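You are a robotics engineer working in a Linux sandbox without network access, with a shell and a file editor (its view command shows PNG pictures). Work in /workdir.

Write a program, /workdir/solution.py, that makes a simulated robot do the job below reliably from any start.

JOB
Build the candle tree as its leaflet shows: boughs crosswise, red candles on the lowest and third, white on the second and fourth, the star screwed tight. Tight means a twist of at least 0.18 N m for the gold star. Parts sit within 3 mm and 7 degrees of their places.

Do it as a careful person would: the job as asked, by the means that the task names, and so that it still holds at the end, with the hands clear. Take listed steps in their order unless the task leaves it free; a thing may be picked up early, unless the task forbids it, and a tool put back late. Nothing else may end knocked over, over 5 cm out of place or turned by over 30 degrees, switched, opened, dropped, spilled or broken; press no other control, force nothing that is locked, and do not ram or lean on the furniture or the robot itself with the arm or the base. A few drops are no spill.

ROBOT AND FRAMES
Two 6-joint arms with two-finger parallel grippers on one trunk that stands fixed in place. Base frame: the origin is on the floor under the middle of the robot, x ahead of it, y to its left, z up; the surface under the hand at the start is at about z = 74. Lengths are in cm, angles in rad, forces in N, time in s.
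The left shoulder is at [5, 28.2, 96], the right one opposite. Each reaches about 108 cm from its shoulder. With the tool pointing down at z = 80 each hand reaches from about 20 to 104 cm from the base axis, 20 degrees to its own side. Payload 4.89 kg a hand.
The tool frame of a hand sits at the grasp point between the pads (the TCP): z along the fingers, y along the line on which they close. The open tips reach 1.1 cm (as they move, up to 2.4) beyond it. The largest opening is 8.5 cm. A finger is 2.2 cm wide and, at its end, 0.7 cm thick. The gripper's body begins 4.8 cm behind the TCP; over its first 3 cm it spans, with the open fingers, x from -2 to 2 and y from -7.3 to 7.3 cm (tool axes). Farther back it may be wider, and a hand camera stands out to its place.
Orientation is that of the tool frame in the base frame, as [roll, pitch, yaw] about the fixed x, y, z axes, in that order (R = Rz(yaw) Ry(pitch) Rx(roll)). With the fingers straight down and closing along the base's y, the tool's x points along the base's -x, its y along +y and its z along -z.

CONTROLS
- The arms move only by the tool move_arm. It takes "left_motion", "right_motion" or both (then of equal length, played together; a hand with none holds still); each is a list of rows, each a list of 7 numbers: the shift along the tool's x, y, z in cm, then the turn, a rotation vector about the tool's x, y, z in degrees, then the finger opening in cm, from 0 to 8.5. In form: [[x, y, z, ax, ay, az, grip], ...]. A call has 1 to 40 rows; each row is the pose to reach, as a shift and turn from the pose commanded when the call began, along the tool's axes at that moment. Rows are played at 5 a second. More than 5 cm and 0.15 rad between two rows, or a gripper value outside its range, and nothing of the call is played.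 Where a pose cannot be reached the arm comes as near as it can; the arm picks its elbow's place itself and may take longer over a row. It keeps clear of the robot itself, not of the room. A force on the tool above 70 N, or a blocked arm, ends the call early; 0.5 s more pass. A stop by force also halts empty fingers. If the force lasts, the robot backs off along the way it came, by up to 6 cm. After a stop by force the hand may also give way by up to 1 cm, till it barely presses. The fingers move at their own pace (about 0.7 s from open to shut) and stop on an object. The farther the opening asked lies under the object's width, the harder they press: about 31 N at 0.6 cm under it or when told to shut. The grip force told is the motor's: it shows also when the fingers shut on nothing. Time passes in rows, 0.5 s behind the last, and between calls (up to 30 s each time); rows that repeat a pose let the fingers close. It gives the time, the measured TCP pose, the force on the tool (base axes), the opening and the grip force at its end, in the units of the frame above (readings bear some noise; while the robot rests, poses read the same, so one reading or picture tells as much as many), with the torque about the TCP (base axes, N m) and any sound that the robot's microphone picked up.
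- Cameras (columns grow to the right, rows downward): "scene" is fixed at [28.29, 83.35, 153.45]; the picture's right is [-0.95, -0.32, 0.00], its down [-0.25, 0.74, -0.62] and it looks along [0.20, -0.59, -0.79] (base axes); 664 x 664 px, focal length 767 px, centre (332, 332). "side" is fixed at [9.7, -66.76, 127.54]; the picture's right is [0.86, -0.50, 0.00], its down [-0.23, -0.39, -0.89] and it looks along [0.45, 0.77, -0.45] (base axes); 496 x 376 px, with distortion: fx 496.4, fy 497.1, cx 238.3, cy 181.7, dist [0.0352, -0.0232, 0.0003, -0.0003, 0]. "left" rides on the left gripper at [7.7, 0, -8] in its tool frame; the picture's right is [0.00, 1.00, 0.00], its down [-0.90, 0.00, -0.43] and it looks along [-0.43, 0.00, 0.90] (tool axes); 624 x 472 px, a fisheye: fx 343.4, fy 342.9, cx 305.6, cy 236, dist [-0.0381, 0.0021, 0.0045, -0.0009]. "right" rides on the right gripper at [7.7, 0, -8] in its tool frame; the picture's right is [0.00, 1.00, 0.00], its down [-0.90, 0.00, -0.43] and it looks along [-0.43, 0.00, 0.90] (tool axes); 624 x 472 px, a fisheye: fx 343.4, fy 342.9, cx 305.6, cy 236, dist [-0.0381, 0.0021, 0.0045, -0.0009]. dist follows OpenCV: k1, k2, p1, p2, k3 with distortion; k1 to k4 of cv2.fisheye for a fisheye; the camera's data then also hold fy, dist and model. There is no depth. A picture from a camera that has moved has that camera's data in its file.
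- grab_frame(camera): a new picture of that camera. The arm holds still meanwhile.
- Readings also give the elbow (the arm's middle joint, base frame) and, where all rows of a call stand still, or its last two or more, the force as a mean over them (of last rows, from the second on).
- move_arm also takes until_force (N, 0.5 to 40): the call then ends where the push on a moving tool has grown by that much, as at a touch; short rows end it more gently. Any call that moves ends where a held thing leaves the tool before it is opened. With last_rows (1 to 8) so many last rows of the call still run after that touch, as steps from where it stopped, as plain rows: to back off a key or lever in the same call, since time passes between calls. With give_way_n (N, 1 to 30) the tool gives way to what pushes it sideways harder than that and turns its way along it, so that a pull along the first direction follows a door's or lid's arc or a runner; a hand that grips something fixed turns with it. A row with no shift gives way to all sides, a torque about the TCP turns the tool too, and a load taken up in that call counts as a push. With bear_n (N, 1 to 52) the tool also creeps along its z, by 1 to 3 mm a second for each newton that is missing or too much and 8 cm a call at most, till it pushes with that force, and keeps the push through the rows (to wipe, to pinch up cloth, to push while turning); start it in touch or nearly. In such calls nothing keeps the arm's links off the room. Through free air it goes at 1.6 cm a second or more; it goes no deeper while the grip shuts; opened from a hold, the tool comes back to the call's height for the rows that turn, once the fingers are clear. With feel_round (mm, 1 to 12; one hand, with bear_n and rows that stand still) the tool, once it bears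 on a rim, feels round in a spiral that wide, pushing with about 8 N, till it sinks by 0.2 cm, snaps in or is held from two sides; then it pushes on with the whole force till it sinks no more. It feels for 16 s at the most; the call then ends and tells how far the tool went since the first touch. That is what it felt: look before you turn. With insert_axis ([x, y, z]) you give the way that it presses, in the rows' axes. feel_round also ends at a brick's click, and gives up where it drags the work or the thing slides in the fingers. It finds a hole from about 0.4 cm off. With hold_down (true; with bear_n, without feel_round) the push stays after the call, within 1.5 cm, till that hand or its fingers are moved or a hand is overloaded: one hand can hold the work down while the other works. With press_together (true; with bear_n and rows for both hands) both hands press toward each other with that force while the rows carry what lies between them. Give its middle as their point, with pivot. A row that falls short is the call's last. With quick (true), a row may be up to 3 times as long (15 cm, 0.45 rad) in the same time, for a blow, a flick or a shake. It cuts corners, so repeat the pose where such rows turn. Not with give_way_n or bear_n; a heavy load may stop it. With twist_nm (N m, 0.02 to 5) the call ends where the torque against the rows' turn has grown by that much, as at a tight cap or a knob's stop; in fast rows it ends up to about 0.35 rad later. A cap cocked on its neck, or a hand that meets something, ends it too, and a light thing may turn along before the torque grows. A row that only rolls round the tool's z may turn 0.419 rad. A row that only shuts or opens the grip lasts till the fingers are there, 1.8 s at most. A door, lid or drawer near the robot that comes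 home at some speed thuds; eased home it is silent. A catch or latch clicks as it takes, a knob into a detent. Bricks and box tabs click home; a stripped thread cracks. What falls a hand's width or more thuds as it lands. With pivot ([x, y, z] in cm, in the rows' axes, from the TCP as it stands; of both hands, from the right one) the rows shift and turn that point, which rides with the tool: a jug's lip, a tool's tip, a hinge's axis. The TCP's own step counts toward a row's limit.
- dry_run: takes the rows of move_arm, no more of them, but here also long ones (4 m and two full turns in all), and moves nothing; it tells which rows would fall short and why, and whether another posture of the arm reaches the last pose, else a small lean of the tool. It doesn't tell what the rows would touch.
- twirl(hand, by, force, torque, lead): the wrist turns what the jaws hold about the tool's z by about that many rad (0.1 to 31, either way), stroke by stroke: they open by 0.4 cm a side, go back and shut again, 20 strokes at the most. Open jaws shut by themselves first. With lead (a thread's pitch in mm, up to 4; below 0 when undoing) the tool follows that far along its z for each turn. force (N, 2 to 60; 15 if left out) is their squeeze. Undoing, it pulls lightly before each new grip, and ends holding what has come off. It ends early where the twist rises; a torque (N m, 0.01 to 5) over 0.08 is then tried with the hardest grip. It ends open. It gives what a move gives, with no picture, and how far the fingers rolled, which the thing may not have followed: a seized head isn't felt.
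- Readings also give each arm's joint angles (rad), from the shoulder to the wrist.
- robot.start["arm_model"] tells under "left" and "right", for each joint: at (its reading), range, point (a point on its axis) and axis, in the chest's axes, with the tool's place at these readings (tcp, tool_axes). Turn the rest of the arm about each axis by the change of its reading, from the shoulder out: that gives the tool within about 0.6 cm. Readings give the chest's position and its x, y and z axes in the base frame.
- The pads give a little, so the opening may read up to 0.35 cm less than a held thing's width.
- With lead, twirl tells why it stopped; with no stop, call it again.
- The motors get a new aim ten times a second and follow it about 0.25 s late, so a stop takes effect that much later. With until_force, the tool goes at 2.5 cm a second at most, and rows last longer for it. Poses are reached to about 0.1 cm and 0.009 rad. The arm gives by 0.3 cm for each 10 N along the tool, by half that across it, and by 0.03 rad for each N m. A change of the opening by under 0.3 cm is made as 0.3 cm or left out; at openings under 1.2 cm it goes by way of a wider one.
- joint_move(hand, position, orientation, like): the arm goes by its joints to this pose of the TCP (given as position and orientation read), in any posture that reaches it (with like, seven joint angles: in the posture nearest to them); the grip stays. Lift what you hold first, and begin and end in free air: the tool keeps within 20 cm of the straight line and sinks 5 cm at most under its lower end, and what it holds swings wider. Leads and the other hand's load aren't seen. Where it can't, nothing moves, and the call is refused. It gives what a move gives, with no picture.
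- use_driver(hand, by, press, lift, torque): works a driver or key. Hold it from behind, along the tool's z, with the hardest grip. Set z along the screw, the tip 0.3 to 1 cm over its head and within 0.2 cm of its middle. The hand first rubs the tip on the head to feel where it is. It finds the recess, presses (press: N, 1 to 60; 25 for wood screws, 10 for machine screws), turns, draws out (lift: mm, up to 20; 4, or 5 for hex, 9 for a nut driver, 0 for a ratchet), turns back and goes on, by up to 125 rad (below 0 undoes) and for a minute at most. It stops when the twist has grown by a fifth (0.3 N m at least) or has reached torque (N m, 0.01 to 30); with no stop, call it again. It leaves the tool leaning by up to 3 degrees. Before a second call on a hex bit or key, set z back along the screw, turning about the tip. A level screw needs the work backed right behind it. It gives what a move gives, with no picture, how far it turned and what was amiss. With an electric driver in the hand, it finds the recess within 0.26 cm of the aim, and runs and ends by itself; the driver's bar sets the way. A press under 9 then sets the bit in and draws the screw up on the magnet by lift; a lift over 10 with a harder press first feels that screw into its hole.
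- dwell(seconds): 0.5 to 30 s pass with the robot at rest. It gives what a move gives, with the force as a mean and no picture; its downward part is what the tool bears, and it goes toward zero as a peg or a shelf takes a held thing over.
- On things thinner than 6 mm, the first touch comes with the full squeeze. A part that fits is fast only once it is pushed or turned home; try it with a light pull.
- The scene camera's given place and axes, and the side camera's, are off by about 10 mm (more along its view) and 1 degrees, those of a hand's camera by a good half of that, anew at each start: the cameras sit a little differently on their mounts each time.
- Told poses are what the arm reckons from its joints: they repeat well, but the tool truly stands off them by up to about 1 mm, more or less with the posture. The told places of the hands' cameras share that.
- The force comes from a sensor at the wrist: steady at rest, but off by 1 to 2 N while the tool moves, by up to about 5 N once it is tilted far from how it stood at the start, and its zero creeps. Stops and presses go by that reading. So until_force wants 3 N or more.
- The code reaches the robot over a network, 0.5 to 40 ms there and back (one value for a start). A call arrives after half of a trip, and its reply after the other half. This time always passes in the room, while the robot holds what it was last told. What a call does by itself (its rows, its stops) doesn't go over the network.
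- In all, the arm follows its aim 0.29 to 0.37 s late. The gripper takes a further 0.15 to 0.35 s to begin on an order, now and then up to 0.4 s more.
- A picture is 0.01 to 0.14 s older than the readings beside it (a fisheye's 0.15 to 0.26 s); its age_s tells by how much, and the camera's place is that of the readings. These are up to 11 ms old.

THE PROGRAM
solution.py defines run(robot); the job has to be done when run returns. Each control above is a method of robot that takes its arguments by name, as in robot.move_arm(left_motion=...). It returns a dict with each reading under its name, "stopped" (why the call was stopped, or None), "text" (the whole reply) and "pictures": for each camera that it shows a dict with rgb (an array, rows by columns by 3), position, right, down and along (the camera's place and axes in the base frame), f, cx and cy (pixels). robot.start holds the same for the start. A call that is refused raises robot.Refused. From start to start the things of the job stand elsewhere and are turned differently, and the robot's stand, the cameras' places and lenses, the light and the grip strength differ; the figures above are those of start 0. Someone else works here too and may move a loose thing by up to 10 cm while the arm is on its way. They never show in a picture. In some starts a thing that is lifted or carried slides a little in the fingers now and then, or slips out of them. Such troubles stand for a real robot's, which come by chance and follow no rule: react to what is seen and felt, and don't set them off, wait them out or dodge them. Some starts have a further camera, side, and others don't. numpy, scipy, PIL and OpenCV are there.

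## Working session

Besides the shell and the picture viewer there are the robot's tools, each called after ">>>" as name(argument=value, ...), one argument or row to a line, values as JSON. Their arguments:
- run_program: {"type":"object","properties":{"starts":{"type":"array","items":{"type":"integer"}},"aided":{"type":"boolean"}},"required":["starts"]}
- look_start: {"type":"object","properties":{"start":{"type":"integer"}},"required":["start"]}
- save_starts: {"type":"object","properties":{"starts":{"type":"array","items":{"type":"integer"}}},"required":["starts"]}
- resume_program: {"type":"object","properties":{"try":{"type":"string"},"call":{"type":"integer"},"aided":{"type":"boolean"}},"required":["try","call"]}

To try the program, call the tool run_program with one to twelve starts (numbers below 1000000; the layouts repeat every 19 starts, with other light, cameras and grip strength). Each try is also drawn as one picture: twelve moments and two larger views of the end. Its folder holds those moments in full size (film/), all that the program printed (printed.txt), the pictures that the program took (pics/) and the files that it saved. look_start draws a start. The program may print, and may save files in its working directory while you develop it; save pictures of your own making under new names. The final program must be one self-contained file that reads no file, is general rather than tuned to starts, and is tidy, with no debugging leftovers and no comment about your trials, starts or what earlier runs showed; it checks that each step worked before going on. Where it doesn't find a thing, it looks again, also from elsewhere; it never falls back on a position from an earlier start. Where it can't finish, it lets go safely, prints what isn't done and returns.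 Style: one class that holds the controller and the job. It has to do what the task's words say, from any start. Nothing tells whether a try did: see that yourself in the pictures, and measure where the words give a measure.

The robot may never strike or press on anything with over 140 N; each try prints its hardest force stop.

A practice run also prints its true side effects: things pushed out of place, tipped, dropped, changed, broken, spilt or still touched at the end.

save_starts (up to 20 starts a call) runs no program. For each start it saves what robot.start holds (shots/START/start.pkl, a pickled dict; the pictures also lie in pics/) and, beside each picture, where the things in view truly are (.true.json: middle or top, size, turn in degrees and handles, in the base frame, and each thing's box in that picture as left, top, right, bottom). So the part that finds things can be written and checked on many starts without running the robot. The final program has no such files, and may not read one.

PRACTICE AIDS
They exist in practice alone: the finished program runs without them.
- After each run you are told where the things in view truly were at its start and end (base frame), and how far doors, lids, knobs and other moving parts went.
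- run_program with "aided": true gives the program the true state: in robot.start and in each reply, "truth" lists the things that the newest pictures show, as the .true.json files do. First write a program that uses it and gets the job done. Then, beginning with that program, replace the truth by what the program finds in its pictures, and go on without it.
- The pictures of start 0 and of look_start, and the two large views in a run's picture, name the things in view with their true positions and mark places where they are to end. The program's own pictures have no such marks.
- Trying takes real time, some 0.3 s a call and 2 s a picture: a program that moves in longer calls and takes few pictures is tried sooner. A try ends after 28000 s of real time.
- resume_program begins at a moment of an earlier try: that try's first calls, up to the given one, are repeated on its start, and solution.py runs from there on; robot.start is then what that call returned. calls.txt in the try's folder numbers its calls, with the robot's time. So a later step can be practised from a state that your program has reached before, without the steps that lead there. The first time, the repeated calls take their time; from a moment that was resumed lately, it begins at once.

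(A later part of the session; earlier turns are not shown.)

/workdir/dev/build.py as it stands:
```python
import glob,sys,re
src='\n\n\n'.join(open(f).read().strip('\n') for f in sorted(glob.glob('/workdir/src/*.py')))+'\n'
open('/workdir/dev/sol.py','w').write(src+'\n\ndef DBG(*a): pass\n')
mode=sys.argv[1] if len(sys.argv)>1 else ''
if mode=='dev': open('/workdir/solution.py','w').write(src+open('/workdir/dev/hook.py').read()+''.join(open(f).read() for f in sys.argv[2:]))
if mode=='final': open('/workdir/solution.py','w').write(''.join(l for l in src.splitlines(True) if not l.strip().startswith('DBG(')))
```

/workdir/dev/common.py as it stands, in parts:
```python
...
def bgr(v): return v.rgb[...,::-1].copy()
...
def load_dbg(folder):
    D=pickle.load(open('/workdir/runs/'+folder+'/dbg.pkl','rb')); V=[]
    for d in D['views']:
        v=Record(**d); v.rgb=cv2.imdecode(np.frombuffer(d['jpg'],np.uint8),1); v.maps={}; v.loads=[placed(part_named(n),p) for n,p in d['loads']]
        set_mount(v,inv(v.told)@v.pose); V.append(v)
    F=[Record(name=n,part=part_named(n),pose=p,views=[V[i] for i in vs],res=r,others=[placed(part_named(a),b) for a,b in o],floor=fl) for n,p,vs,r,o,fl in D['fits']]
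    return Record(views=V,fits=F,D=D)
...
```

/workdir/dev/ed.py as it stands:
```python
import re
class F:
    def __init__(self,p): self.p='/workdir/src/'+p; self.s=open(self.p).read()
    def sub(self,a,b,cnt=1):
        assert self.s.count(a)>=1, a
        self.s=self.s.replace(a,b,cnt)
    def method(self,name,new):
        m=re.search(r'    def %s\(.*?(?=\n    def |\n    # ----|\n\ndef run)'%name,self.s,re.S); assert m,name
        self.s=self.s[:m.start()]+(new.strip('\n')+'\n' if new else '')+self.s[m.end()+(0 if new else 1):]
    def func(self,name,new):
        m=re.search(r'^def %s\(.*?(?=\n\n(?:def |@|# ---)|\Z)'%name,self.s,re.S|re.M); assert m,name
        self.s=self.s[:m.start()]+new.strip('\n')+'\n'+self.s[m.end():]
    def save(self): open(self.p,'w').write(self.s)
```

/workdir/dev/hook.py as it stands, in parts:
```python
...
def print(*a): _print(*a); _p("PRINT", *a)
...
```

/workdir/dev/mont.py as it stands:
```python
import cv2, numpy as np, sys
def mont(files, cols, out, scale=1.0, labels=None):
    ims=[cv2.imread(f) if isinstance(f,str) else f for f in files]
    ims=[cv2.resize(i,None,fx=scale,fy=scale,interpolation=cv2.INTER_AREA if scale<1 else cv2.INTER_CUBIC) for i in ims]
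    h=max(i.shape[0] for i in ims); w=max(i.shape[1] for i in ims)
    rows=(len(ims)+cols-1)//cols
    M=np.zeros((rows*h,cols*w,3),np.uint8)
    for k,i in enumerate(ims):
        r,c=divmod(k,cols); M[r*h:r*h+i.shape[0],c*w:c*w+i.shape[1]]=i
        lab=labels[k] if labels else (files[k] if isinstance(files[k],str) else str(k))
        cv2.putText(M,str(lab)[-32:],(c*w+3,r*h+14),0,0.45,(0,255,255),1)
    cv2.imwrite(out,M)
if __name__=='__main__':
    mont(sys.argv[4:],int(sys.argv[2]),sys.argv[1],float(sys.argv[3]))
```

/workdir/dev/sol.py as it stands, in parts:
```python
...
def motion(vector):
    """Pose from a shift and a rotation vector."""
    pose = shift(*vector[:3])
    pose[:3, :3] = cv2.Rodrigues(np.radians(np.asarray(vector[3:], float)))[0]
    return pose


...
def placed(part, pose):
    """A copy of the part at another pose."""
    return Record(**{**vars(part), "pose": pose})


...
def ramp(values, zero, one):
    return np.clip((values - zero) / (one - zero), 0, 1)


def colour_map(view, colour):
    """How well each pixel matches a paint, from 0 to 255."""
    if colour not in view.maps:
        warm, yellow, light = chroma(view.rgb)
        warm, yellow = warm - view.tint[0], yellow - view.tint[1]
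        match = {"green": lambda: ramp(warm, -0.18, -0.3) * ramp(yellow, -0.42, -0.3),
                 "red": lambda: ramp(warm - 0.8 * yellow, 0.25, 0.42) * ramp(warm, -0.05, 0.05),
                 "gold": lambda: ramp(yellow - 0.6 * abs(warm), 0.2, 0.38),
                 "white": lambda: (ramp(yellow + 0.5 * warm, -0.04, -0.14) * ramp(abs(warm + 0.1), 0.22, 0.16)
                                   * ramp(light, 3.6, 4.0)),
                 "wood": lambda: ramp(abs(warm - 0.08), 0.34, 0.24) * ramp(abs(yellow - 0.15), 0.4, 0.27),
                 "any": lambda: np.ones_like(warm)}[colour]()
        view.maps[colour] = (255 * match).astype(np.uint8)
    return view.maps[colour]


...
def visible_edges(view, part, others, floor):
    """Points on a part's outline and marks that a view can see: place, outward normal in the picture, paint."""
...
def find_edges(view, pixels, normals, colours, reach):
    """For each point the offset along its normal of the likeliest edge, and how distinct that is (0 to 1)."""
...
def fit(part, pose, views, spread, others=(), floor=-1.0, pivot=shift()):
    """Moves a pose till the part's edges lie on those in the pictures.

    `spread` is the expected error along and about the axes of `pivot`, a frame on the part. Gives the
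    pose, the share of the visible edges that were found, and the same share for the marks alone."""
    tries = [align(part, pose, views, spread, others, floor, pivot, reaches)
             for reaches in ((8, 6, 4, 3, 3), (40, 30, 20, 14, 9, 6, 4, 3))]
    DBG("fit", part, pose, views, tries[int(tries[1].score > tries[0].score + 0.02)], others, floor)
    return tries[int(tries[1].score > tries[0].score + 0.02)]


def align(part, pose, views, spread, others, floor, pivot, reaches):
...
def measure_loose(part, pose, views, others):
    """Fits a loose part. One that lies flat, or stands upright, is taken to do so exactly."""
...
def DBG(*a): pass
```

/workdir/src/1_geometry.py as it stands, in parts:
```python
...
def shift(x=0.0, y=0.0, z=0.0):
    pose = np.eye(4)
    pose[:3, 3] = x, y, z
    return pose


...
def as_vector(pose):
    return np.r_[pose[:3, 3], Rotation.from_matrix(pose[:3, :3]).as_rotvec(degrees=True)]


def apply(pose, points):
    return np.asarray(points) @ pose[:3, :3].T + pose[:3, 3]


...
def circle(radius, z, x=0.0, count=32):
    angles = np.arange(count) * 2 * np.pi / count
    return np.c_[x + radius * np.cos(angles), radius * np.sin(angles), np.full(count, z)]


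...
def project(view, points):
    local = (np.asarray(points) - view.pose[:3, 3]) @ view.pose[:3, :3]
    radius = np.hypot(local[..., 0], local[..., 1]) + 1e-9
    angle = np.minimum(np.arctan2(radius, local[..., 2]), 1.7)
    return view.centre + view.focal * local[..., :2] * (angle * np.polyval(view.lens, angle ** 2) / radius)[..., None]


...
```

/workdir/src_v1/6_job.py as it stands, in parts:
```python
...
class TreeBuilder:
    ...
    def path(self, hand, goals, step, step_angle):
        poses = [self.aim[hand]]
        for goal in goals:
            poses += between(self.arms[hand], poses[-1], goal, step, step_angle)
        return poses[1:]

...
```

View /tmp/a.png

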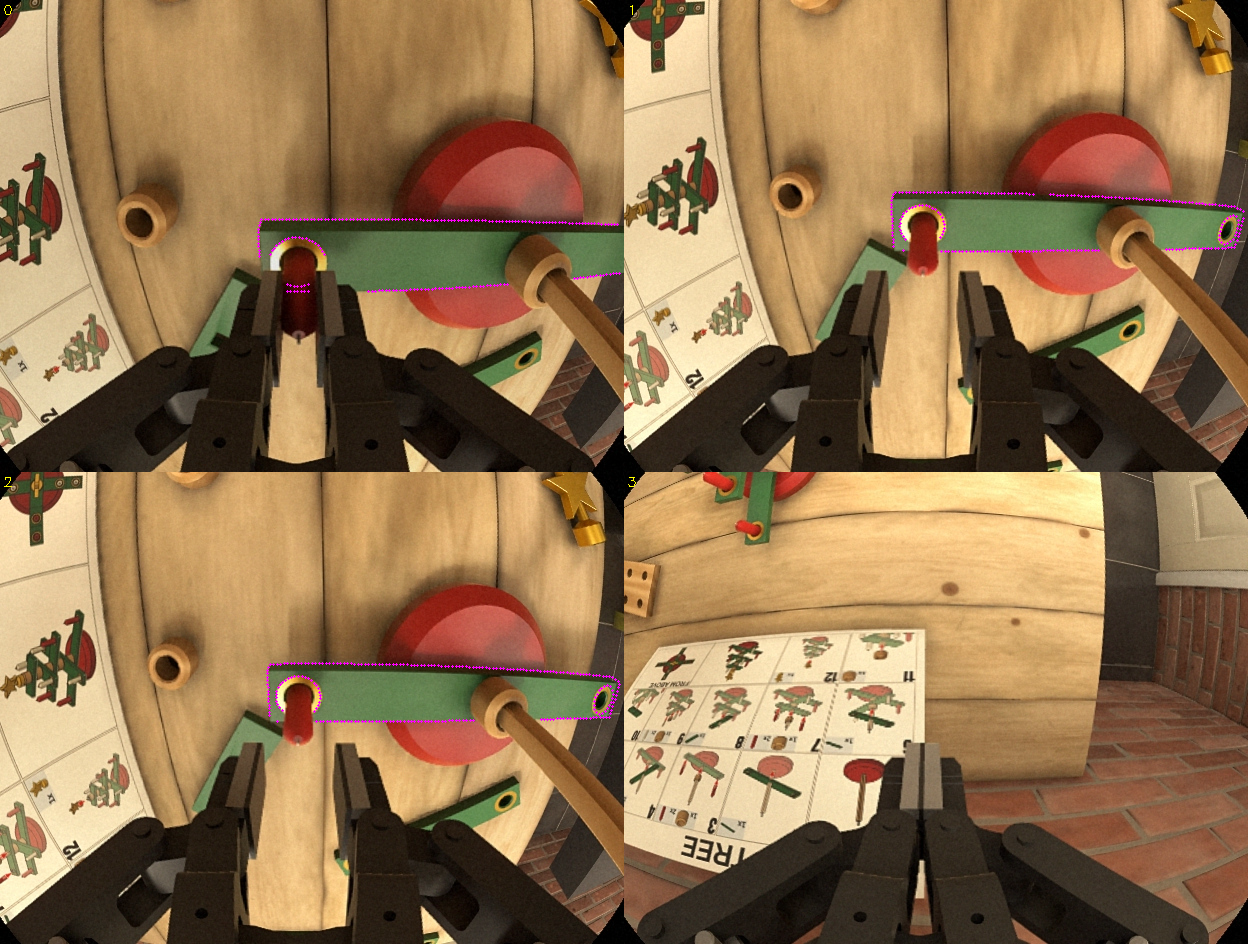

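```bash
cd /workdir && cat > /tmp/v.py <<'E'
import sys; sys.path.insert(0,'/workdir/dev')
from common import *
D=load_dbg('019_start10')
f=[f for f in D.fits if 'bough' in f.name and [v.number for v in f.views]==[44]][0]
v=f.views[0]
for reaches in ((8,),(8,6),(8,6,4,3,3),(3,3),(40,),(40,30,20,14,9,6,4,3)):
    r=align(f.part,f.pose,f.views,(0.1,0.1,0.1,1,3,3),f.others,-1,shift(),reaches); print(reaches,as_vector(inv(f.pose)@r.pose),r.score,r.marks)
R=[]
for pose in (f.pose,f.res.pose):
    im=cv2.resize(bgr(v),None,fx=3,fy=3,interpolation=cv2.INTER_CUBIC); P,N,C=visible_edges(v,placed(f.part,pose),f.others,-1); px=project(v,apply(pose,P))
    o,w=find_edges(v,px,N,C,8)
    for p,q in zip(px,px+N*o[:,None]):
        cv2.circle(im,tuple(int(3*x+1) for x in p),1,(255,0,255),-1); cv2.circle(im,tuple(int(3*x+1) for x in q),1,(255,255,0),-1)
    R.append(im[520:830,750:])
R.append(cv2.cvtColor(cv2.resize(colour_map(v,'green'),None,fx=3,fy=3),cv2.COLOR_GRAY2BGR)[520:830,750:])
cv2.imwrite('/tmp/a.png',np.vstack(R))
E
python /tmp/v.py
```

```text
(8,) [-0.09 -0.19  0.01 -0.87 -1.48  0.62] 0.775604259117864 0.4526969510832884
(8, 6) [-0.15 -0.19 -0.    0.58 -1.97  0.88] 0.8029771737887506 0.6344956459317942
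(8, 6, 4, 3, 3) [-0.01 -0.    0.04  0.11 -1.1   0.59] 0.3633210753916336 0.5547179442301244
(3, 3) [-0.    0.02  0.03  0.02  0.22 -0.15] 0.7609671330376474 0.98
(40,) [-0.1  -0.3  -0.33  3.01 -0.66  0.5 ] 0.7051692962357644 0.22148965932021977
(40, 30, 20, 14, 9, 6, 4, 3) [-0.05 -0.07  0.04  0.1  -1.65  1.23] 0.3151243825790348 0.46243960495501135
```

View /tmp/a.png

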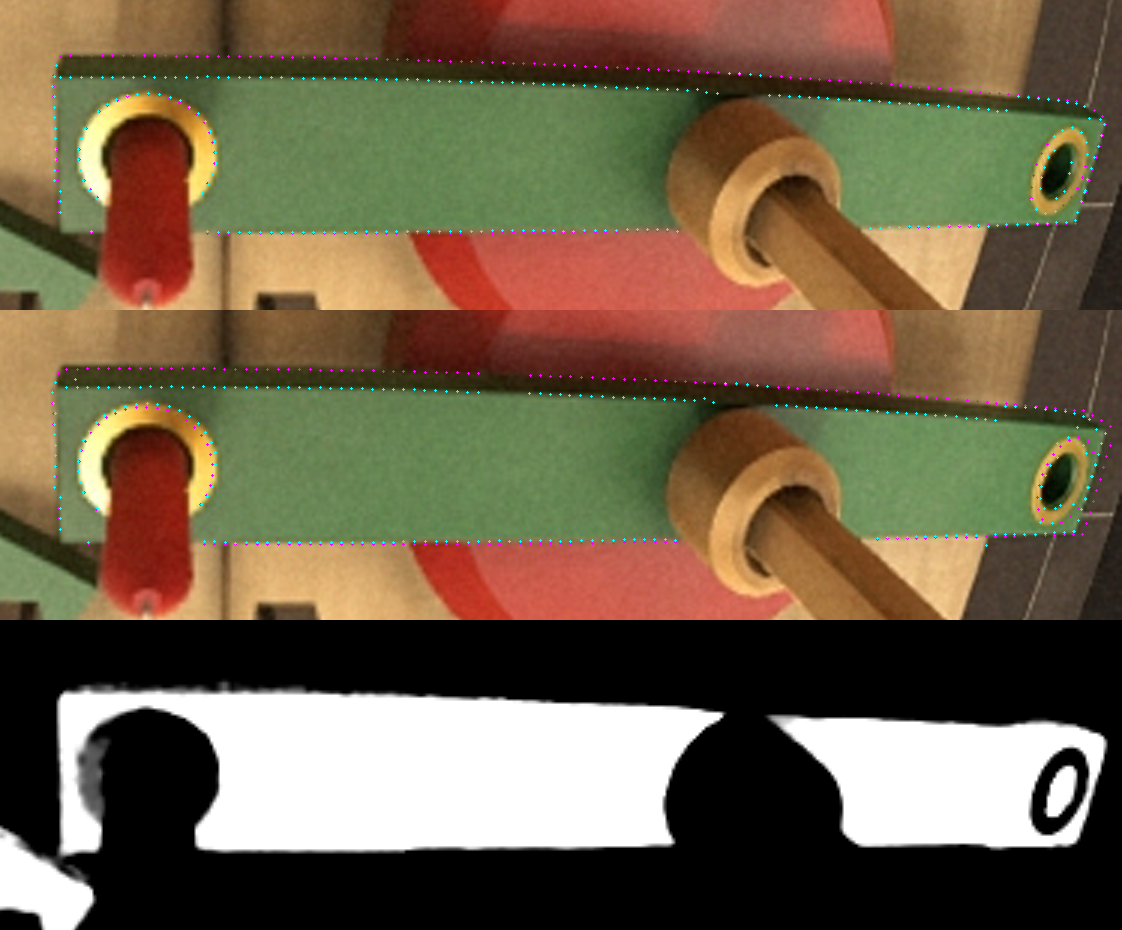

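```bash
cd /workdir && python dev/build.py && cp dev/sol.py dev/sol_old.py && cd dev && cat > e.py <<'E'
from ed import F
s=F('4_fit.py')
s.sub('''        match = {"green": lambda: ramp(warm, -0.18, -0.3) * ramp(yellow, -0.42, -0.3),
''','''        shade = 0.7 * ramp(light - np.percentile(light[::4, ::4], 70), -0.9, -1.2) * ramp(warm, 0.2, 0.08)
        match = {"green": lambda: np.maximum(ramp(warm, -0.18, -0.3), shade) * ramp(yellow, -0.42, -0.3),
''')
s.sub('''    """How well each pixel matches a paint, from 0 to 255."""''','''    """How well each pixel matches a paint, from 0 to 255. In the shade, green loses its hue."""''')
s.sub('''             for reaches in ((8, 6, 4, 3, 3), (40, 30, 20, 14, 9, 6, 4, 3))]
    DBG("fit", part, pose, views, tries[int(tries[1].score > tries[0].score + 0.02)], others, floor)
    return tries[int(tries[1].score > tries[0].score + 0.02)]
''','''             for reaches in ((8, 6, 4, 3, 3), (40, 30, 20, 14, 9, 6, 4, 3), (3, 3, 3))]
    best = max(tries, key=lambda result: result.score + 0.02 * (result is tries[0]))
    DBG("fit", part, pose, views, best, others, floor)
    return best
''')
s.save()
E
python e.py && cat > fitreg.py <<'E'
from common import *
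import sol,sol_old,multiprocessing as mp
cv2.setNumThreads(1)
def one(a):
    D=load_dbg(a); out=[]; rng=np.random.default_rng(0)
    F=[f for f in D.fits if 'bough' in f.name and f.pose[2,3]<20]; P=[f.res.pose@motion(rng.normal(0,1,6)*((0.3,0.3,0.02,.1,.1,2) if f.pose[2,3]<2 else (.04,.04,.02,.3,.7,.7))) for f in F]
    for m in (sol_old,sol):
        for v in D.views: v.maps={}
        R=[m.fit(f.part,p,f.views,(0.1,0.1,0.1,1,3,3),f.others) if f.pose[2,3]>2 else m.measure_loose(f.part,p,f.views,f.others) for f,p in zip(F,P)]
        out.append(R)
    s=np.array([[r.score for r in R] for R in out]); d=np.array([abs(as_vector(inv(x.pose)@y.pose)) for x,y in zip(*out)])
    print(a,len(F),'mean',s.mean(1),'min',s.min(1),'worst drop',(s[0]-s[1]).max().round(2),'diff',d.max(0),flush=True)
with mp.Pool(2) as p: p.map(one,sys.argv[1:],1)
E
cd .. && ls runs/*/dbg.pkl | tr '\n' ' '; time OMP_NUM_THREADS=1 python dev/fitreg.py 019_start10 019_start12 019_start13 019_start6 019_start7 019_start8 017_start4 017_start11 017_start15 017_start16
```

```text
runs/009_start0/dbg.pkl runs/011_start0/dbg.pkl runs/012_start1/dbg.pkl runs/012_start2/dbg.pkl runs/012_start3/dbg.pkl runs/012_start4/dbg.pkl runs/013_start2/dbg.pkl runs/014_start3/dbg.pkl runs/015_start2/dbg.pkl runs/015_start3/dbg.pkl runs/016_start11/dbg.pkl runs/016_start2/dbg.pkl runs/016_start5/dbg.pkl runs/016_start9/dbg.pkl runs/017_start11/dbg.pkl runs/017_start15/dbg.pkl runs/017_start16/dbg.pkl runs/017_start4/dbg.pkl runs/018_start15/dbg.pkl runs/019_start10/dbg.pkl runs/019_start12/dbg.pkl runs/019_start13/dbg.pkl runs/019_start6/dbg.pkl runs/019_start7/dbg.pkl runs/019_start8/dbg.pkl runs/020_start10/dbg.pkl runs/021_start10/dbg.pkl runs/022_start10/dbg.pkl 019_start12 73 mean [0.94 0.94] min [0.75 0.75] worst drop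 0.0 diff [0.   0.   0.   0.01 0.01 0.01]
019_start10 99 mean [0.94 0.94] min [0.44 0.82] worst drop 0.0 diff [0.   0.01 0.02 0.04 1.47 0.76]
019_start13 75 mean [0.91 0.91] min [0.03 0.04] worst drop 0.0 diff [0.98 0.02 0.07 1.95 0.34 0.13]
019_start6 80 mean [0.93 0.94] min [0.57 0.57] worst drop 0.0 diff [0.07 0.04 0.02 0.05 4.99 2.43]
019_start7 70 mean [0.95 0.95] min [0.82 0.86] worst drop 0.0 diff [0.   0.   0.   0.01 0.03 0.04]
019_start8 85 mean [0.94 0.94] min [0.67 0.78] worst drop 0.0 diff [0.   0.03 0.02 0.22 0.07 0.23]
017_start4 73 mean [0.91 0.92] min [0.58 0.58] worst drop 0.0 diff [0.   0.02 0.01 0.14 0.16 0.06]
017_start11 56 mean [0.91 0.92] min [0.69 0.69] worst drop 0.0 diff [0.02 0.02 0.04 0.01 0.36 0.15]
017_start15 80 mean [0.92 0.93] min [0.46 0.68] worst drop 0.0 diff [0.09 0.08 0.02 0.07 3.75 2.31]
017_start16 79 mean [0.95 0.95] min [0.74 0.74] worst drop 0.0 diff [0.   0.   0.   0.02 0.1  0.02]
real	1m9.388s
user	2m4.459s
sys	0m0.860s
```

```bash
cd /workdir && show(){ f=runs/$1/log.txt; n=$(grep -nE "$2" $f | head -1 | cut -d: -f1); echo "--- $1"; sed -n "$((n-$3)),$((n+$4))p" $f | grep -vE "  fit |  look " | sed 's/array//g; s/  */ /g' | cut -c1-150; }; show 019_start7 "^planted.* 0\.8[13] " 18 22; show 019_start6 "^planted.* 0\.8  " 18 14; show 019_start8 "^thread False 20.21" 14 14
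```

```text
--- 019_start7
 mv r t481 [ 59.16 -18.31 9.3 ] e [ 0.03 -0. 0. 0.03 0.11 -0.14] F [-0.4, 0.0, -1.2] w 1.28 
 mv r t485 [35.98 9.99 17.57] e [ 0.02 -0. 0.03 0.21 -0. -0.03] F [1.0, -0.5, -1.7] w 1.28 
 tree [ 0.04 -0.05] 0.89 true [ 0. -0.1]
 bough [-0.01 -0.01 0.03 0.04 0.16 -0.04] 0.98 0.96
 mv r t488 [35.7 15.93 15.02] e [-0. 0.01 -0.02 0.21 -0. -0.06] F [-0.4, -0.2, -1.2] w 1.28 
held [-0.01 0.01 0.07 -0.01 0.19 0. ] 0.89 true (([ 0.04, -0.09, 0.02]), 46.0, 1)
 bough [ 0. 0. 0.01 0.1 -0.09 0.02] 0.98 0.98
 mv r t491 [35.69 15.94 13.85] e [-0. 0.05 0.05 -0.32 0.07 -0.05] F [-0.1, -0.2, -0.4] w 1.28 
 mv r t493 [35.69 15.94 12.7 ] e [ 0.02 0.05 -0.03 -0.32 0.07 -0.05] F [0.1, 0.1, -0.7] w 1.28 
 bough [ 0.1 -0.02 0.06 -0.03 -4.22 -0.26] 0.99 1.00
planted [0. 0. 0.] [-0.01 0.03 0.83 -3.84 -0.03 0.31] [0, 4, 0, 0]
 mv r t496 [35.69 15.94 13.85] e [ 0.03 0.05 0.03 -0.32 0.07 -0.05] F [0.0, 0.2, -1.6] w 1.28 
 mv r t496 [35.79 15.94 13.85] e [ 0.04 -0.05 0.02 -0.32 0.07 -0.05] F [0.4, -0.1, -1.2] w 1.28 
 mv r t499 [35.79 15.94 12.7 ] e [-0.02 -0.02 0.02 0.21 0.19 -0.16] F [-0.6, 0.1, -0.4] w 1.28 
 bough [-0. 0. 0.04 0.04 -0.52 0.19] 0.99 1.00
planted [0.1 0. 0. ] [-0.01 0.02 0.83 -4.89 0.06 0.11] [0, 5, 0, 0]
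 mv r t501 [35.79 15.94 13.85] e [-0.03 -0.02 0.05 0.21 0.19 -0.05] F [0.2, 0.6, -1.3] w 1.28 
 mv r t502 [35.74 16.02 13.85] e [-0.01 0.05 0.05 0.21 0.19 -0.05] F [-0.1, 0.0, -1.4] w 1.28 
 mv r t504 [35.74 16.02 12.7 ] e [ 0.03 0.05 -0.03 0.21 0.19 -0.05] F [-0.6, -0.1, -0.8] w 1.28 
 bough [-0. 0. -0. 0.02 0.4 -0.59] 0.99 1.00
planted [0.05 0.09 0. ] [-0.05 0.05 0.81 -4.49 0.02 0.82] [0, 4, 0, 0]
 mv r t507 [35.74 16.02 13.85] e [-0.01 0.04 0.01 0.21 0.19 -0.05] F [0.1, 0.2, -1.2] w 1.28 
 mv r t508 [35.64 16.02 13.85] e [ 0.03 0.03 -0.02 0.21 0.19 -0.05] F [0.7, 0.2, -1.4] w 1.28 
 mv r t510 [35.64 16.02 12.7 ] e [ 0.05 -0. -0.02 -0.31 -0.39 0.41] F [0.7, -0.3, -0.4] w 1.28 
 bough [-0.01 0.08 -0.01 0.19 3.21 0.36] 0.91 0.83
planted [-0.05 0.09 0. ] [ 0. -0.09 0.28 -0.75 -0.76 -0.11] [0, 0, 0, 0]
 mv r t512 [35.64 16.02 12.7 ] e [ 0.04 0.01 -0.03 -0.31 -0.39 0.41] F [0.0, -0.4, -0.4] w 2.56 
--- 019_start6
 mv r t514 [ 52.98 -11.35 9.3 ] e [-0.04 0. -0.02 -0.21 0. -0.09] F [-0.2, -0.1, -1.3] w 1.27 
 mv r t519 [51.93 21.91 17.6 ] e [ 0.02 -0.03 0.02 -0.09 -0.17 0.21] F [0.0, -0.3, -1.8] w 1.27 
 tree [ 0.04 -0.04] 0.79 true [-0.14 -0.06]
 bough [-0.07 -0.01 0.01 0.04 0.21 0.17] 0.98 1.00
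 mv r t522 [51.29 15.94 14.97] e [ 0. -0.05 -0. 0.02 -0.17 -0.08] F [-0.2, 0.7, -1.6] w 1.27 
held [-0.02 0.05 -0.02 0.01 0.33 0. ] 0.66 true (([-0.12, 0.01, -0.09]), -138.0, 1)
 bough [ 0.01 0. -0.03 -0.02 0.21 0. ] 0.90 1.00
 mv r t524 [51.35 15.93 13.84] e [ 0. 0.04 0.02 -0.11 0.16 -0.07] F [-0.4, 0.3, -0.3] w 1.27 
 mv r t526 [51.35 15.93 12.69] e [-0.01 0.01 -0.03 0.01 0.16 -0.07] F [0.4, 0.8, -0.7] w 1.27 
 bough [-0.03 0.01 0.08 0.13 4.35 -0.18] 0.82 1.00
planted [0. 0. 0.] [ 0.01 0.04 0.8 -4.59 0.45 0.24] [0, 4, 0, 0]
 mv r t529 [51.35 15.93 13.84] e [-0.02 0.02 -0.03 -0.11 0.16 -0.07] F [0.4, 0.5, -1.9] w 1.27 
 mv r t530 [51.45 15.93 13.84] e [ 0. -0.06 -0.01 -0.11 0.16 -0.07] F [0.4, 0.3, -1.5] w 1.27 
 mv r t532 [51.45 15.93 12.69] e [-0. -0.02 -0.01 -0.11 0.21 -0.07] F [0.5, 0.2, -0.6] w 1.27 
 bough [ 0.07 -0.02 -0.02 -0.08 -4.49 0.01] 0.83 1.00
planted [0.1 0. 0. ] [ 0.03 -0.08 0.08 0.02 0.37 0.24] [0, 0, 0, 0]
 mv r t534 [51.45 15.93 12.69] e [-0. -0.03 -0.02 -0.11 0.16 -0.07] F [0.7, 0.0, -0.8] w 2.44 
 mv r t536 [51.45 15.93 16.69] e [ 0.02 0.02 0.01 0.01 0.16 -0.07] F [0.8, 0.1, -1.6] w 2.44 
 bough [ 0.02 -0. -0.01 0. -0.11 -0.05] 0.85 1.00
sits white candle [ 0.01 -0.02 0.09 0.03 0.48 -0.01] 0.58 0.00
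--- 019_start8
 mv l t470 [54.05 22.23 28.63] e [-0.07 0.03 -0.05 0.26 -0.08 -0.15] F [0.3, 0.3, 0.4] w 3.01 
 mv l t472 [53.81 24.37 28.47] e [ 0.03 0.02 -0.03 0.26 0.01 0.07] F [0.3, 0.6, 0.5] w 3.01 
held [ 0.02 0.05 0.08 0. -0.62 0. ] 0.93 true (([-0.09, -0.13, 0.12]), 1.0, 0)
 tree [0.07 0.05] 0.84 true [ 0.24 -0.14]
 mv l t474 [53.86 24.46 26.7 ] e [-0.01 0.03 -0.01 0.3 -0.15 -0.03] F [0.1, 0.7, 0.9] w 3.01 
 mv l t477 [53.86 24.46 23.85] e [-0.1 -0.06 -0.14 0.12 -0.1 -0.25] F [-3.3, 3.0, 6.9] w 3.01 
thread True 21.22 [-3.4 2.3 6. ] [0. 0.] 0.01
 mv l t478 [53.79 24.5 23.2 ] e [-0.1 -0.03 -0.03 -0.03 0.19 -0.16] F [-1.5, 1.1, 1.9] w 3.01 
thread True 20.48 [-1.6 0.4 1. ] [-0.07 0.04] 0.03
 mv l t480 [53.74 24.52 21.9 ] e [-0.71 0.02 -0.87 -0.19 0.25 -0.21] F [0.0, 0.6, 1.3] w 3.01 stopped in row 4 (left hand): the force 
 mv l t481 [53.74 24.52 22.81] e [-0.13 0.02 -0.15 -0.09 -0.15 0.16] F [-3.0, -1.2, 4.9] w 3.01 
thread False 20.21 [-3.1 -1.9 4. ] [-0.11 0.06] 0.08
 mv l t482 [53.67 24.47 23.61] e [ 0.01 0.01 -0.14 -0.04 -0.04 0.06] F [0.6, 0.6, 0.3] w 3.01 
 mv l t484 [53.67 24.47 21.9 ] e [-0.63 0.01 -0.85 -0.11 -0.04 -0.03] F [0.4, 0.4, 0.9] w 3.01 stopped in row 6 (left hand): the force 
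 mv l t485 [53.67 24.47 22.76] e [-0.1 0.01 -0.14 -0.04 -0.04 0.06] F [0.1, 0.6, 1.7] w 3.01 
thread False 20.16 [ 0. -0.1 0.8] [-0.18 0.02] 0.04
 mv l t486 [53.67 24.47 23.56] e [-0.04 0.03 -0.09 -0.04 -0.04 0.06] F [0.3, 1.0, 0.3] w 3.01 
seated False 12.76 [ 0.2 0.3 -0.6]
 mv l t489 [53.67 24.47 28.4 ] e [-0.02 -0. -0.08 -0.11 -0.04 -0.03] F [0.1, 0.7, 0.3] w 3.01 
PRINT Trying again: the bead does not go down the post.
 mv l t494 [32.29 29.14 6.8 ] e [-0.03 -0.03 -0.02 0.05 0.09 -0. ] F [0.0, 0.6, 1.3] w 3.01 
 mv l t496 [32.29 29.14 3.4 ] e [-0.33 -0.01 -0.45 0.1 0.01 -0. ] F [0.0, 0.4, 1.7] w 0.00 stopped in row 8 (left hand): the held t
PRINT Trying again: the bead slipped out of the fingers.
 mv l t502 [46.14 28.02 31.7 ] e [ 0.03 -0.03 -0.03 -0.2 0.1 -0.02] F [0.5, 0.7, -0.6] w 0.00 
 mv l t505 [55.6 28.02 31.5 ] e [-0.03 -0.02 -0.02 0.12 -0.13 0.19] F [-0.2, 0.4, 0.0] w 0.00 
```

```bash
cd /workdir && ls && ls dev runs && wc -l src/*.py && cat dev/build.py
```

```text
dev
pics
runs
shots
solution.py
src
src_v1
start0
dev:
_r.py
a1.py
a2.py
a3.py
base.py
build.py
cal0.py
cal003.pkl
cal008.pkl
cal1.py
cam.py
col.py
common.py
e.py
ed.py
fitreg.py
hook.py
m1.png
m2.png
meas.py
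mont.py
o.png
q.py
reg.py
rep.py
resume.py
sim.py
sol.py
sol_old.py
t1.py
t2.py
t3.py
t4.py
t5.py
t6.py
t7.py
t8.py
v1.py
v2.py
x1.py
x2.py
x3.py
x_snag.py
x_thud.py

runs:
002_start0
003_start0
004_start0
005_start0
006_start0
007_start1
007_start12
007_start13
007_start14
007_start2
007_start3
007_start5
007_start6
007_start7
007_start8
008_start11
008_start15
008_start16
008_start18
008_start4
008_start9
009_start0
010_start5
011_start0
012_start1
012_start2
012_start3
012_start4
013_start2
014_start3
015_start1
015_start2
015_start3
015_start4
016_start11
016_start2
016_start5
016_start9
017_start11
017_start15
017_start16
017_start4
018_start15
019_start10
019_start12
019_start13
019_start6
019_start7
019_start8
020_start10
021_start10
022_start10
  196 src/1_geometry.py
  134 src/2_survey.py
   99 src/3_parts.py
  281 src/4_fit.py
  150 src/5_plan.py
  888 src/6_job.py
 1748 total
import glob,sys,re
src='\n\n\n'.join(open(f).read().strip('\n') for f in sorted(glob.glob('/workdir/src/*.py')))+'\n'
open('/workdir/dev/sol.py','w').write(src+'\n\ndef DBG(*a): pass\n')
mode=sys.argv[1] if len(sys.argv)>1 else ''
if mode=='dev': open('/workdir/solution.py','w').write(src+open('/workdir/dev/hook.py').read()+''.join(open(f).read() for f in sys.argv[2:]))
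if mode=='final': open('/workdir/solution.py','w').write(''.join(l for l in src.splitlines(True) if not l.strip().startswith('DBG(')))
```

```bash
cd /workdir && cat src/1_geometry.py src/2_survey.py
```

```text
"""Builds the candle tree.

Lengths are in cm, angles in degrees and poses are 4 x 4 matrices. Places are in the robot's base
frame, except that heights count from the table's top.
"""
import functools
import itertools
from types import SimpleNamespace as Record

import cv2
import numpy as np
from numpy.linalg import inv, norm
from scipy import ndimage
from scipy.optimize import least_squares
from scipy.spatial import ConvexHull
from scipy.spatial.transform import Rotation

HANDS = ("left", "right")
OTHER = {"left": "right", "right": "left"}
SIDE = {"left": 1, "right": -1}
TABLE = 74.0  # above the floor, until it has been measured
AREA = (20.0, 100.0, -65.0, 85.0)  # x and y limits of the region that is searched
CELL = 0.25  # of plan maps
PLAN = (int((AREA[1] - AREA[0]) / CELL), int((AREA[3] - AREA[2]) / CELL))
CAMERA = np.array([7.7, 0.0, -8.0])  # in the tool frame


# ---------------------------------------------------------------- geometry

def shift(x=0.0, y=0.0, z=0.0):
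    pose = np.eye(4)
    pose[:3, 3] = x, y, z
    return pose


def motion(vector):
    """Pose from a shift and a rotation vector."""
    pose = shift(*vector[:3])
    pose[:3, :3] = cv2.Rodrigues(np.radians(np.asarray(vector[3:], float)))[0]
    return pose


def turn(x=0.0, y=0.0, z=0.0):
    return motion((0, 0, 0, x, y, z))


def as_vector(pose):
    return np.r_[pose[:3, 3], Rotation.from_matrix(pose[:3, :3]).as_rotvec(degrees=True)]


def apply(pose, points):
    return np.asarray(points) @ pose[:3, :3].T + pose[:3, 3]


def unit(vectors):
    return vectors / (norm(vectors, axis=-1, keepdims=True) + 1e-12)


def wrap(angle, period=360):
    return (angle + period / 2) % period - period / 2


def bearing(vector):
    return float(np.degrees(np.arctan2(vector[1], vector[0])))


def lean(pose):
    """Angle between a pose's z axis and the vertical."""
    return float(np.degrees(np.arccos(np.clip(pose[2, 2], -1, 1))))


def apart(a, b):
    """Horizontal distance of two poses."""
    return float(norm(a[:2, 3] - b[:2, 3]))


def pointing(yaw=0.0, tilt=0.0):
    """Tool attitude, fingers down. A tilt below zero lowers the camera's side."""
    return turn(z=yaw) @ turn(y=180 + tilt)


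def at_height(pose, height):
    return shift(z=height - pose[2, 3]) @ pose


def upright(pose, height=0.0):
    """A pose without its lean, at a height."""
    return shift(*pose[:2, 3], height) @ turn(z=bearing(pose[:, 0]))


def circle(radius, z, x=0.0, count=32):
    angles = np.arange(count) * 2 * np.pi / count
    return np.c_[x + radius * np.cos(angles), radius * np.sin(angles), np.full(count, z)]


def rectangle(half_x, half_y, z):
    return np.array([[half_x, half_y, z], [-half_x, half_y, z], [-half_x, -half_y, z], [half_x, -half_y, z]])


def box_points(low, high, spacing):
    """Points on the faces of a box."""
    axes = [np.linspace(a, b, int(np.ceil((b - a) / spacing)) + 1) for a, b in zip(low, high)]
    points = np.stack(np.meshgrid(*axes), -1).reshape(-1, 3)
    return points[(np.isclose(points, low) | np.isclose(points, high)).any(1)]


def finger_boxes(width):
    """The moving parts of a gripper at this opening, as (low, high) corners in the tool frame."""
    half = width / 2
    tip = np.sqrt(5.7 ** 2 - (half - 0.6) ** 2) - 3.3
    rows = ((1.1, half, half + 0.7, tip - 0.65, tip), (1.1, half, half + 1.3, tip - 3.75, tip - 0.65),
            (1.4, half, half + 2.9, tip - 6.2, tip - 3.7), (2.0, 0.0, 6.3 + width / 8.5, -8.3, tip - 6.0))
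    return [box for x, y0, y1, z0, z1 in rows
            for box in (((-x, y0, z0), (x, y1, z1)), ((-x, -y1, z0), (x, -y0, z1)))]


# ---------------------------------------------------------------- pictures

def make_view(picture, hand, tool, width):
    """A hand camera's picture with its geometry; `pose` is corrected once the mount is known."""
    left, _, right = np.linalg.svd(np.array([picture["right"], picture["down"], picture["along"]], float).T)
    told = shift(*picture["position"])
    told[:3, :3] = left @ right
    return Record(hand=hand, tool=tool, width=width, told=told, pose=told, maps={}, loads=[],
                  rgb=np.asarray(picture["rgb"], np.uint8),
                  focal=np.array([picture["f"], picture.get("fy", picture["f"])]),
                  centre=np.array([picture["cx"], picture["cy"]]), lens=np.r_[picture["dist"][3::-1], 1.0])


def project(view, points):
    local = (np.asarray(points) - view.pose[:3, 3]) @ view.pose[:3, :3]
    radius = np.hypot(local[..., 0], local[..., 1]) + 1e-9
    angle = np.minimum(np.arctan2(radius, local[..., 2]), 1.7)
    return view.centre + view.focal * local[..., :2] * (angle * np.polyval(view.lens, angle ** 2) / radius)[..., None]


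def rays(view, pixels):
    """Directions of pixels in the camera's own frame."""
    flat = (np.asarray(pixels) - view.centre) / view.focal
    angle = radius = norm(flat, axis=-1, keepdims=True) + 1e-9
    for _ in range(6):
        angle = radius / np.polyval(view.lens, angle ** 2)
    return np.concatenate([flat / radius * np.sin(angle), np.cos(angle)], -1)


def sample(image, pixels):
    """Image values at a list or a grid of pixel positions; zero outside."""
    pixels = np.asarray(pixels, np.float32)
    if pixels.ndim == 2:
        return cv2.remap(image, pixels[None], None, cv2.INTER_LINEAR)[0]
    return cv2.remap(image, pixels, None, cv2.INTER_LINEAR)


def set_mount(view, mount):
    """Corrects the camera's pose and marks the pixels that the gripper leaves free."""
    view.pose = view.told @ mount
    view.free = np.zeros(view.rgb.shape[:2], np.uint8)
    cv2.circle(view.free, tuple(int(c) for c in view.centre), int(view.focal[0]), 255, -1)
    view.free[:3] = view.free[-3:] = view.free[:, :3] = view.free[:, -3:] = 0
    for low, high in finger_boxes(view.width):
        outline = project(view, apply(view.tool, box_points(np.add(low, -0.15), np.add(high, 0.15), 1.0)))
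        cv2.fillConvexPoly(view.free, cv2.convexHull(outline.astype(np.int32)), 0)


def grid(step, z=0.0, area=AREA):
    """Points of a level plane; rows run along x and columns along y."""
    x, y = np.meshgrid(np.arange(area[0], area[1], step), np.arange(area[2], area[3], step), indexing="ij")
    return np.stack([x, y, np.full_like(x, z)], -1)


def plan_view(view, plane, slant=1.2):
    """Pixel positions of a grid's points, and which of these the view sees steeply enough."""
    pixels = project(view, plane).astype(np.float32)
    offset = plane - view.pose[:3, 3]
    return pixels, (sample(view.free, pixels) == 255) & (norm(offset[..., :2], axis=-1) < -slant * offset[..., 2])


def chroma(rgb, blur=0.8):
    """Log ratios of red to green and of green to blue, and the log brightness."""
    logs = np.log(cv2.GaussianBlur(rgb.astype(np.float32), (0, 0), blur) + 8)
    return logs[..., 0] - logs[..., 1], logs[..., 1] - logs[..., 2], logs[..., 1]


def table_tint(views):
    """The commonest chroma of the bright pixels: the table's, as this camera renders it."""
    found = []
    for view in views:
        warm, yellow, light = chroma(view.rgb, 2)
        bright = (view.free > 0) & (light > np.median(light[view.free > 0]) - 0.2)
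        found.append(np.c_[warm[bright], yellow[bright]][::17])
    found = np.concatenate(found)
    tint = np.median(found, 0)
    for _ in range(5):
        tint = found[(abs(found - tint) < (0.1, 0.15)).all(1)].mean(0)
    return tint

# ---------------------------------------------------------------- camera mounts and relief

def grain(view, plane):
    """The table's grain as seen from above, and where bare table shows."""
    pixels, seen = plan_view(view, plane, 1.1)
    warm, yellow, light = chroma(sample(view.rgb, pixels), 1.0)
    wood = (seen & (abs(warm - view.tint[0]) < 0.13) & (abs(yellow - view.tint[1]) < 0.18)).astype(np.uint8)
    wood = cv2.morphologyEx(wood, cv2.MORPH_OPEN, np.ones((9, 9)))
    wood = cv2.morphologyEx(wood, cv2.MORPH_CLOSE, cv2.getStructuringElement(cv2.MORPH_ELLIPSE, (23, 23)))
    return np.tanh((light - cv2.GaussianBlur(light, (0, 0), 4)) / 0.05), cv2.erode(wood, np.ones((57, 57))) > 0


def grain_matches(views, height, reach):
    """Patches of grain found in two views: the views' numbers, both pixels and a weight matrix."""
    step, half = 0.1, 24
    plane = grid(step, height)
    grains = [grain(view, plane) for view in views]
    wide = half + reach
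    found = []
    for row, col in itertools.product(*(range(wide, size - wide, 30) for size in plane.shape[:2])):
        seeing = [k for k, (_, wood) in enumerate(grains) if wood[row, col]]
        for i, j in itertools.combinations(seeing, 2):
            match = cv2.matchTemplate(grains[j][0][row - wide:row + wide + 1, col - wide:col + wide + 1],
                                      grains[i][0][row - half:row + half + 1, col - half:col + half + 1],
                                      cv2.TM_CCOEFF_NORMED)
            a, b = np.unravel_index(match.argmax(), match.shape)
            if match[a, b] < 0.6 or min(a, b) == 0 or max(a, b) == 2 * reach:
                continue
            top = match[a - 1:a + 2, b - 1:b + 2].astype(float)
            slope = np.array([top[2, 1] - top[0, 1], top[1, 2] - top[1, 0]]) / 2
            skew = (top[0, 2] + top[2, 0] - top[2, 2] - top[0, 0]) / 4
            bend = np.array([[top[:, 1] @ (-1, 2, -1), skew], [skew, top[1] @ (-1, 2, -1)]])
            if np.linalg.eigvalsh(bend)[0] > 0.002:
                offset = np.r_[np.linalg.solve(bend, slope) + (a - reach, b - reach), 0] * step
                found.append((i, j, project(views[i], plane[row, col]), project(views[j], plane[row, col] + offset),
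                              np.linalg.cholesky(bend / (1.03 - match[a, b])).T))
    return found


def calibrate(views):
    """Mount error of one camera and the table's height that make the grain agree in all views."""
    state = np.zeros(7)
    told = np.array([view.told for view in views])
    for reach, scales in ((25, (0.3, 0.05)), (5, (0.03,))):
        matches = grain_matches(views, state[6], reach)
        if len(matches) < 60:
            return None
        first, second, here, there, weights = map(np.array, zip(*matches))
        here, there = rays(views[0], here), rays(views[0], there)

        def misses(state):
            poses = told @ motion(state[:6])
            hits = []
            for index, ray in ((first, here), (second, there)):
                origin, way = poses[index, :3, 3], np.einsum("nij,nj->ni", poses[index, :3, :3], ray)
                hits.append(origin[:, :2] + way[:, :2] * (state[6] - origin[:, 2:]) / way[:, 2:])
            return np.einsum("nij,nj->ni", weights, hits[0] - hits[1]).ravel()

        for scale in scales:
            state = least_squares(misses, state, loss="cauchy", f_scale=scale).x
        for view in views:
            set_mount(view, motion(state[:6]))
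    return motion(state[:6]), state[6]


def stereo_points(first, second):
    """Surface points from two views taken at the same height."""
    eye, base = first.pose[:3, 3], second.pose[:2, 3] - first.pose[:2, 3]
    depth, length = eye[2], norm(base)
    step, frame = depth / 280, shift(*eye[:2]) @ turn(z=bearing(base))
    rough = grid(2.0, 0, (-2 * depth, 2 * depth, -2 * depth, 2 * depth))
    a, b = (rough[plan_view(view, apply(frame, rough))[1]] for view in (first, second))
    limits = (b[:, 0].min(), a[:, 0].max(), max(a[:, 1].min(), b[:, 1].min()), min(a[:, 1].max(), b[:, 1].max()))
    if limits[1] - limits[0] < 8 or limits[3] - limits[2] < 8:
        return np.zeros((0, 3))
    plane = apply(frame, grid(step, 0, limits).transpose(1, 0, 2))
    count = 16 * int(np.ceil(2.0 * length / step / 16))
    images, masks = [], []
    for view in (first, second):
        pixels, seen = plan_view(view, plane)
        logs = np.log(cv2.GaussianBlur(sample(view.rgb, pixels).astype(np.float32), (0, 0), 0.7) + 20)
        detail = np.clip(128 + 350 * (logs - cv2.GaussianBlur(logs, (0, 0), 5)), 0, 255).astype(np.uint8)
        detail[~seen] = 128
        images.append(cv2.copyMakeBorder(detail, 0, 0, count, 8, cv2.BORDER_CONSTANT, value=(128,) * 3))
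        masks.append(cv2.erode(seen.astype(np.uint8), np.ones((11, 11))) > 0)
    matcher = cv2.StereoSGBM_create(-4, count, 5, 600, 4800, 1, 63, 8, 80, 2, cv2.STEREO_SGBM_MODE_SGBM_3WAY)
    disparity = matcher.compute(*images)[:, count:-8] / 16
    row, col = np.nonzero(masks[0] & (disparity > -3))
    disparity = disparity[row, col]
    keep = (col > disparity) & masks[1][row, np.clip(col - disparity, 0, plane.shape[1] - 1).astype(int)]
    return eye + (plane[row[keep], col[keep]] - eye) * (length / (length + disparity[keep, None] * step))


def relief(views):
    """Plan map of the height above the table where three pairs of views agree on it; -1 elsewhere."""
    size = (PLAN[0] // 2, PLAN[1] // 2, 62)
    votes, hits = np.zeros(size, np.uint8), np.zeros(size, bool)
    for first, second in itertools.combinations(views, 2):
        if 0.12 < apart(first.pose, second.pose) / first.pose[2, 3] < 0.42:
            index = np.round((stereo_points(first, second) - (AREA[0], AREA[2], 0)) / (2 * CELL)).astype(int)
            index = index[((index >= 0) & (index < size)).all(1)]
            solid = np.bincount(np.ravel_multi_index(index.T, size), minlength=votes.size).reshape(size) >= 3
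            hits |= solid
            votes += ndimage.maximum_filter(solid, (1, 1, 3))
    solid = hits & (votes >= 3) & (votes > votes.max(2, keepdims=True) // 3)
    heights = np.where(solid.any(2), (size[2] - 1 - solid[..., ::-1].argmax(2)) * 2 * CELL, -1)
    return heights.repeat(2, 0).repeat(2, 1).astype(np.float32)


def disc(radius):
    return cv2.getStructuringElement(cv2.MORPH_ELLIPSE, (2 * int(round(radius / CELL)) + 1,) * 2)


def far_edge(heights):
    """The row of a relief at which the table ends. A wall is taken to stand there."""
    table = cv2.morphologyEx(np.uint8((heights >= 0) & (heights < 0.75)), cv2.MORPH_OPEN, disc(1.5))
    return np.nonzero(table.any(1))[0].max() - 5


def filled(heights):
    """A relief without stray specks or what lies beside the table. What a tall thing hides counts as rising on."""
    known = cv2.morphologyEx((heights >= 0).astype(np.uint8), cv2.MORPH_OPEN, np.ones((5, 5)))
    table = cv2.morphologyEx(known * (heights < 0.75), cv2.MORPH_OPEN, disc(1.5))
    if table.any():
        table = np.maximum.accumulate(cv2.fillConvexPoly(table, cv2.convexHull(cv2.findNonZero(table)), 1))
        known *= table
    distance, nearest = ndimage.distance_transform_edt(known == 0, return_indices=True)
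    heights = cv2.medianBlur(np.maximum(heights[tuple(nearest)], 0), 5)
    tall = cv2.dilate(cv2.erode(known * (heights > 2.5), disc(1)), disc(2))[tuple(nearest)] * (heights > 7)
    slope, strip = 1.2 * grid(CELL)[..., 0], np.ones((1, 33))
    fronts = np.where(cv2.morphologyEx(tall * known, cv2.MORPH_OPEN, strip), heights - slope, -999)
    behind = cv2.morphologyEx(np.maximum.accumulate(fronts) + slope, cv2.MORPH_CLOSE, strip)
    heights = np.where(tall, heights + distance * CELL, np.minimum(heights, 7) * table)
    return np.minimum(np.where(known, heights, np.maximum(heights, behind)), 30).astype(np.float32)
```

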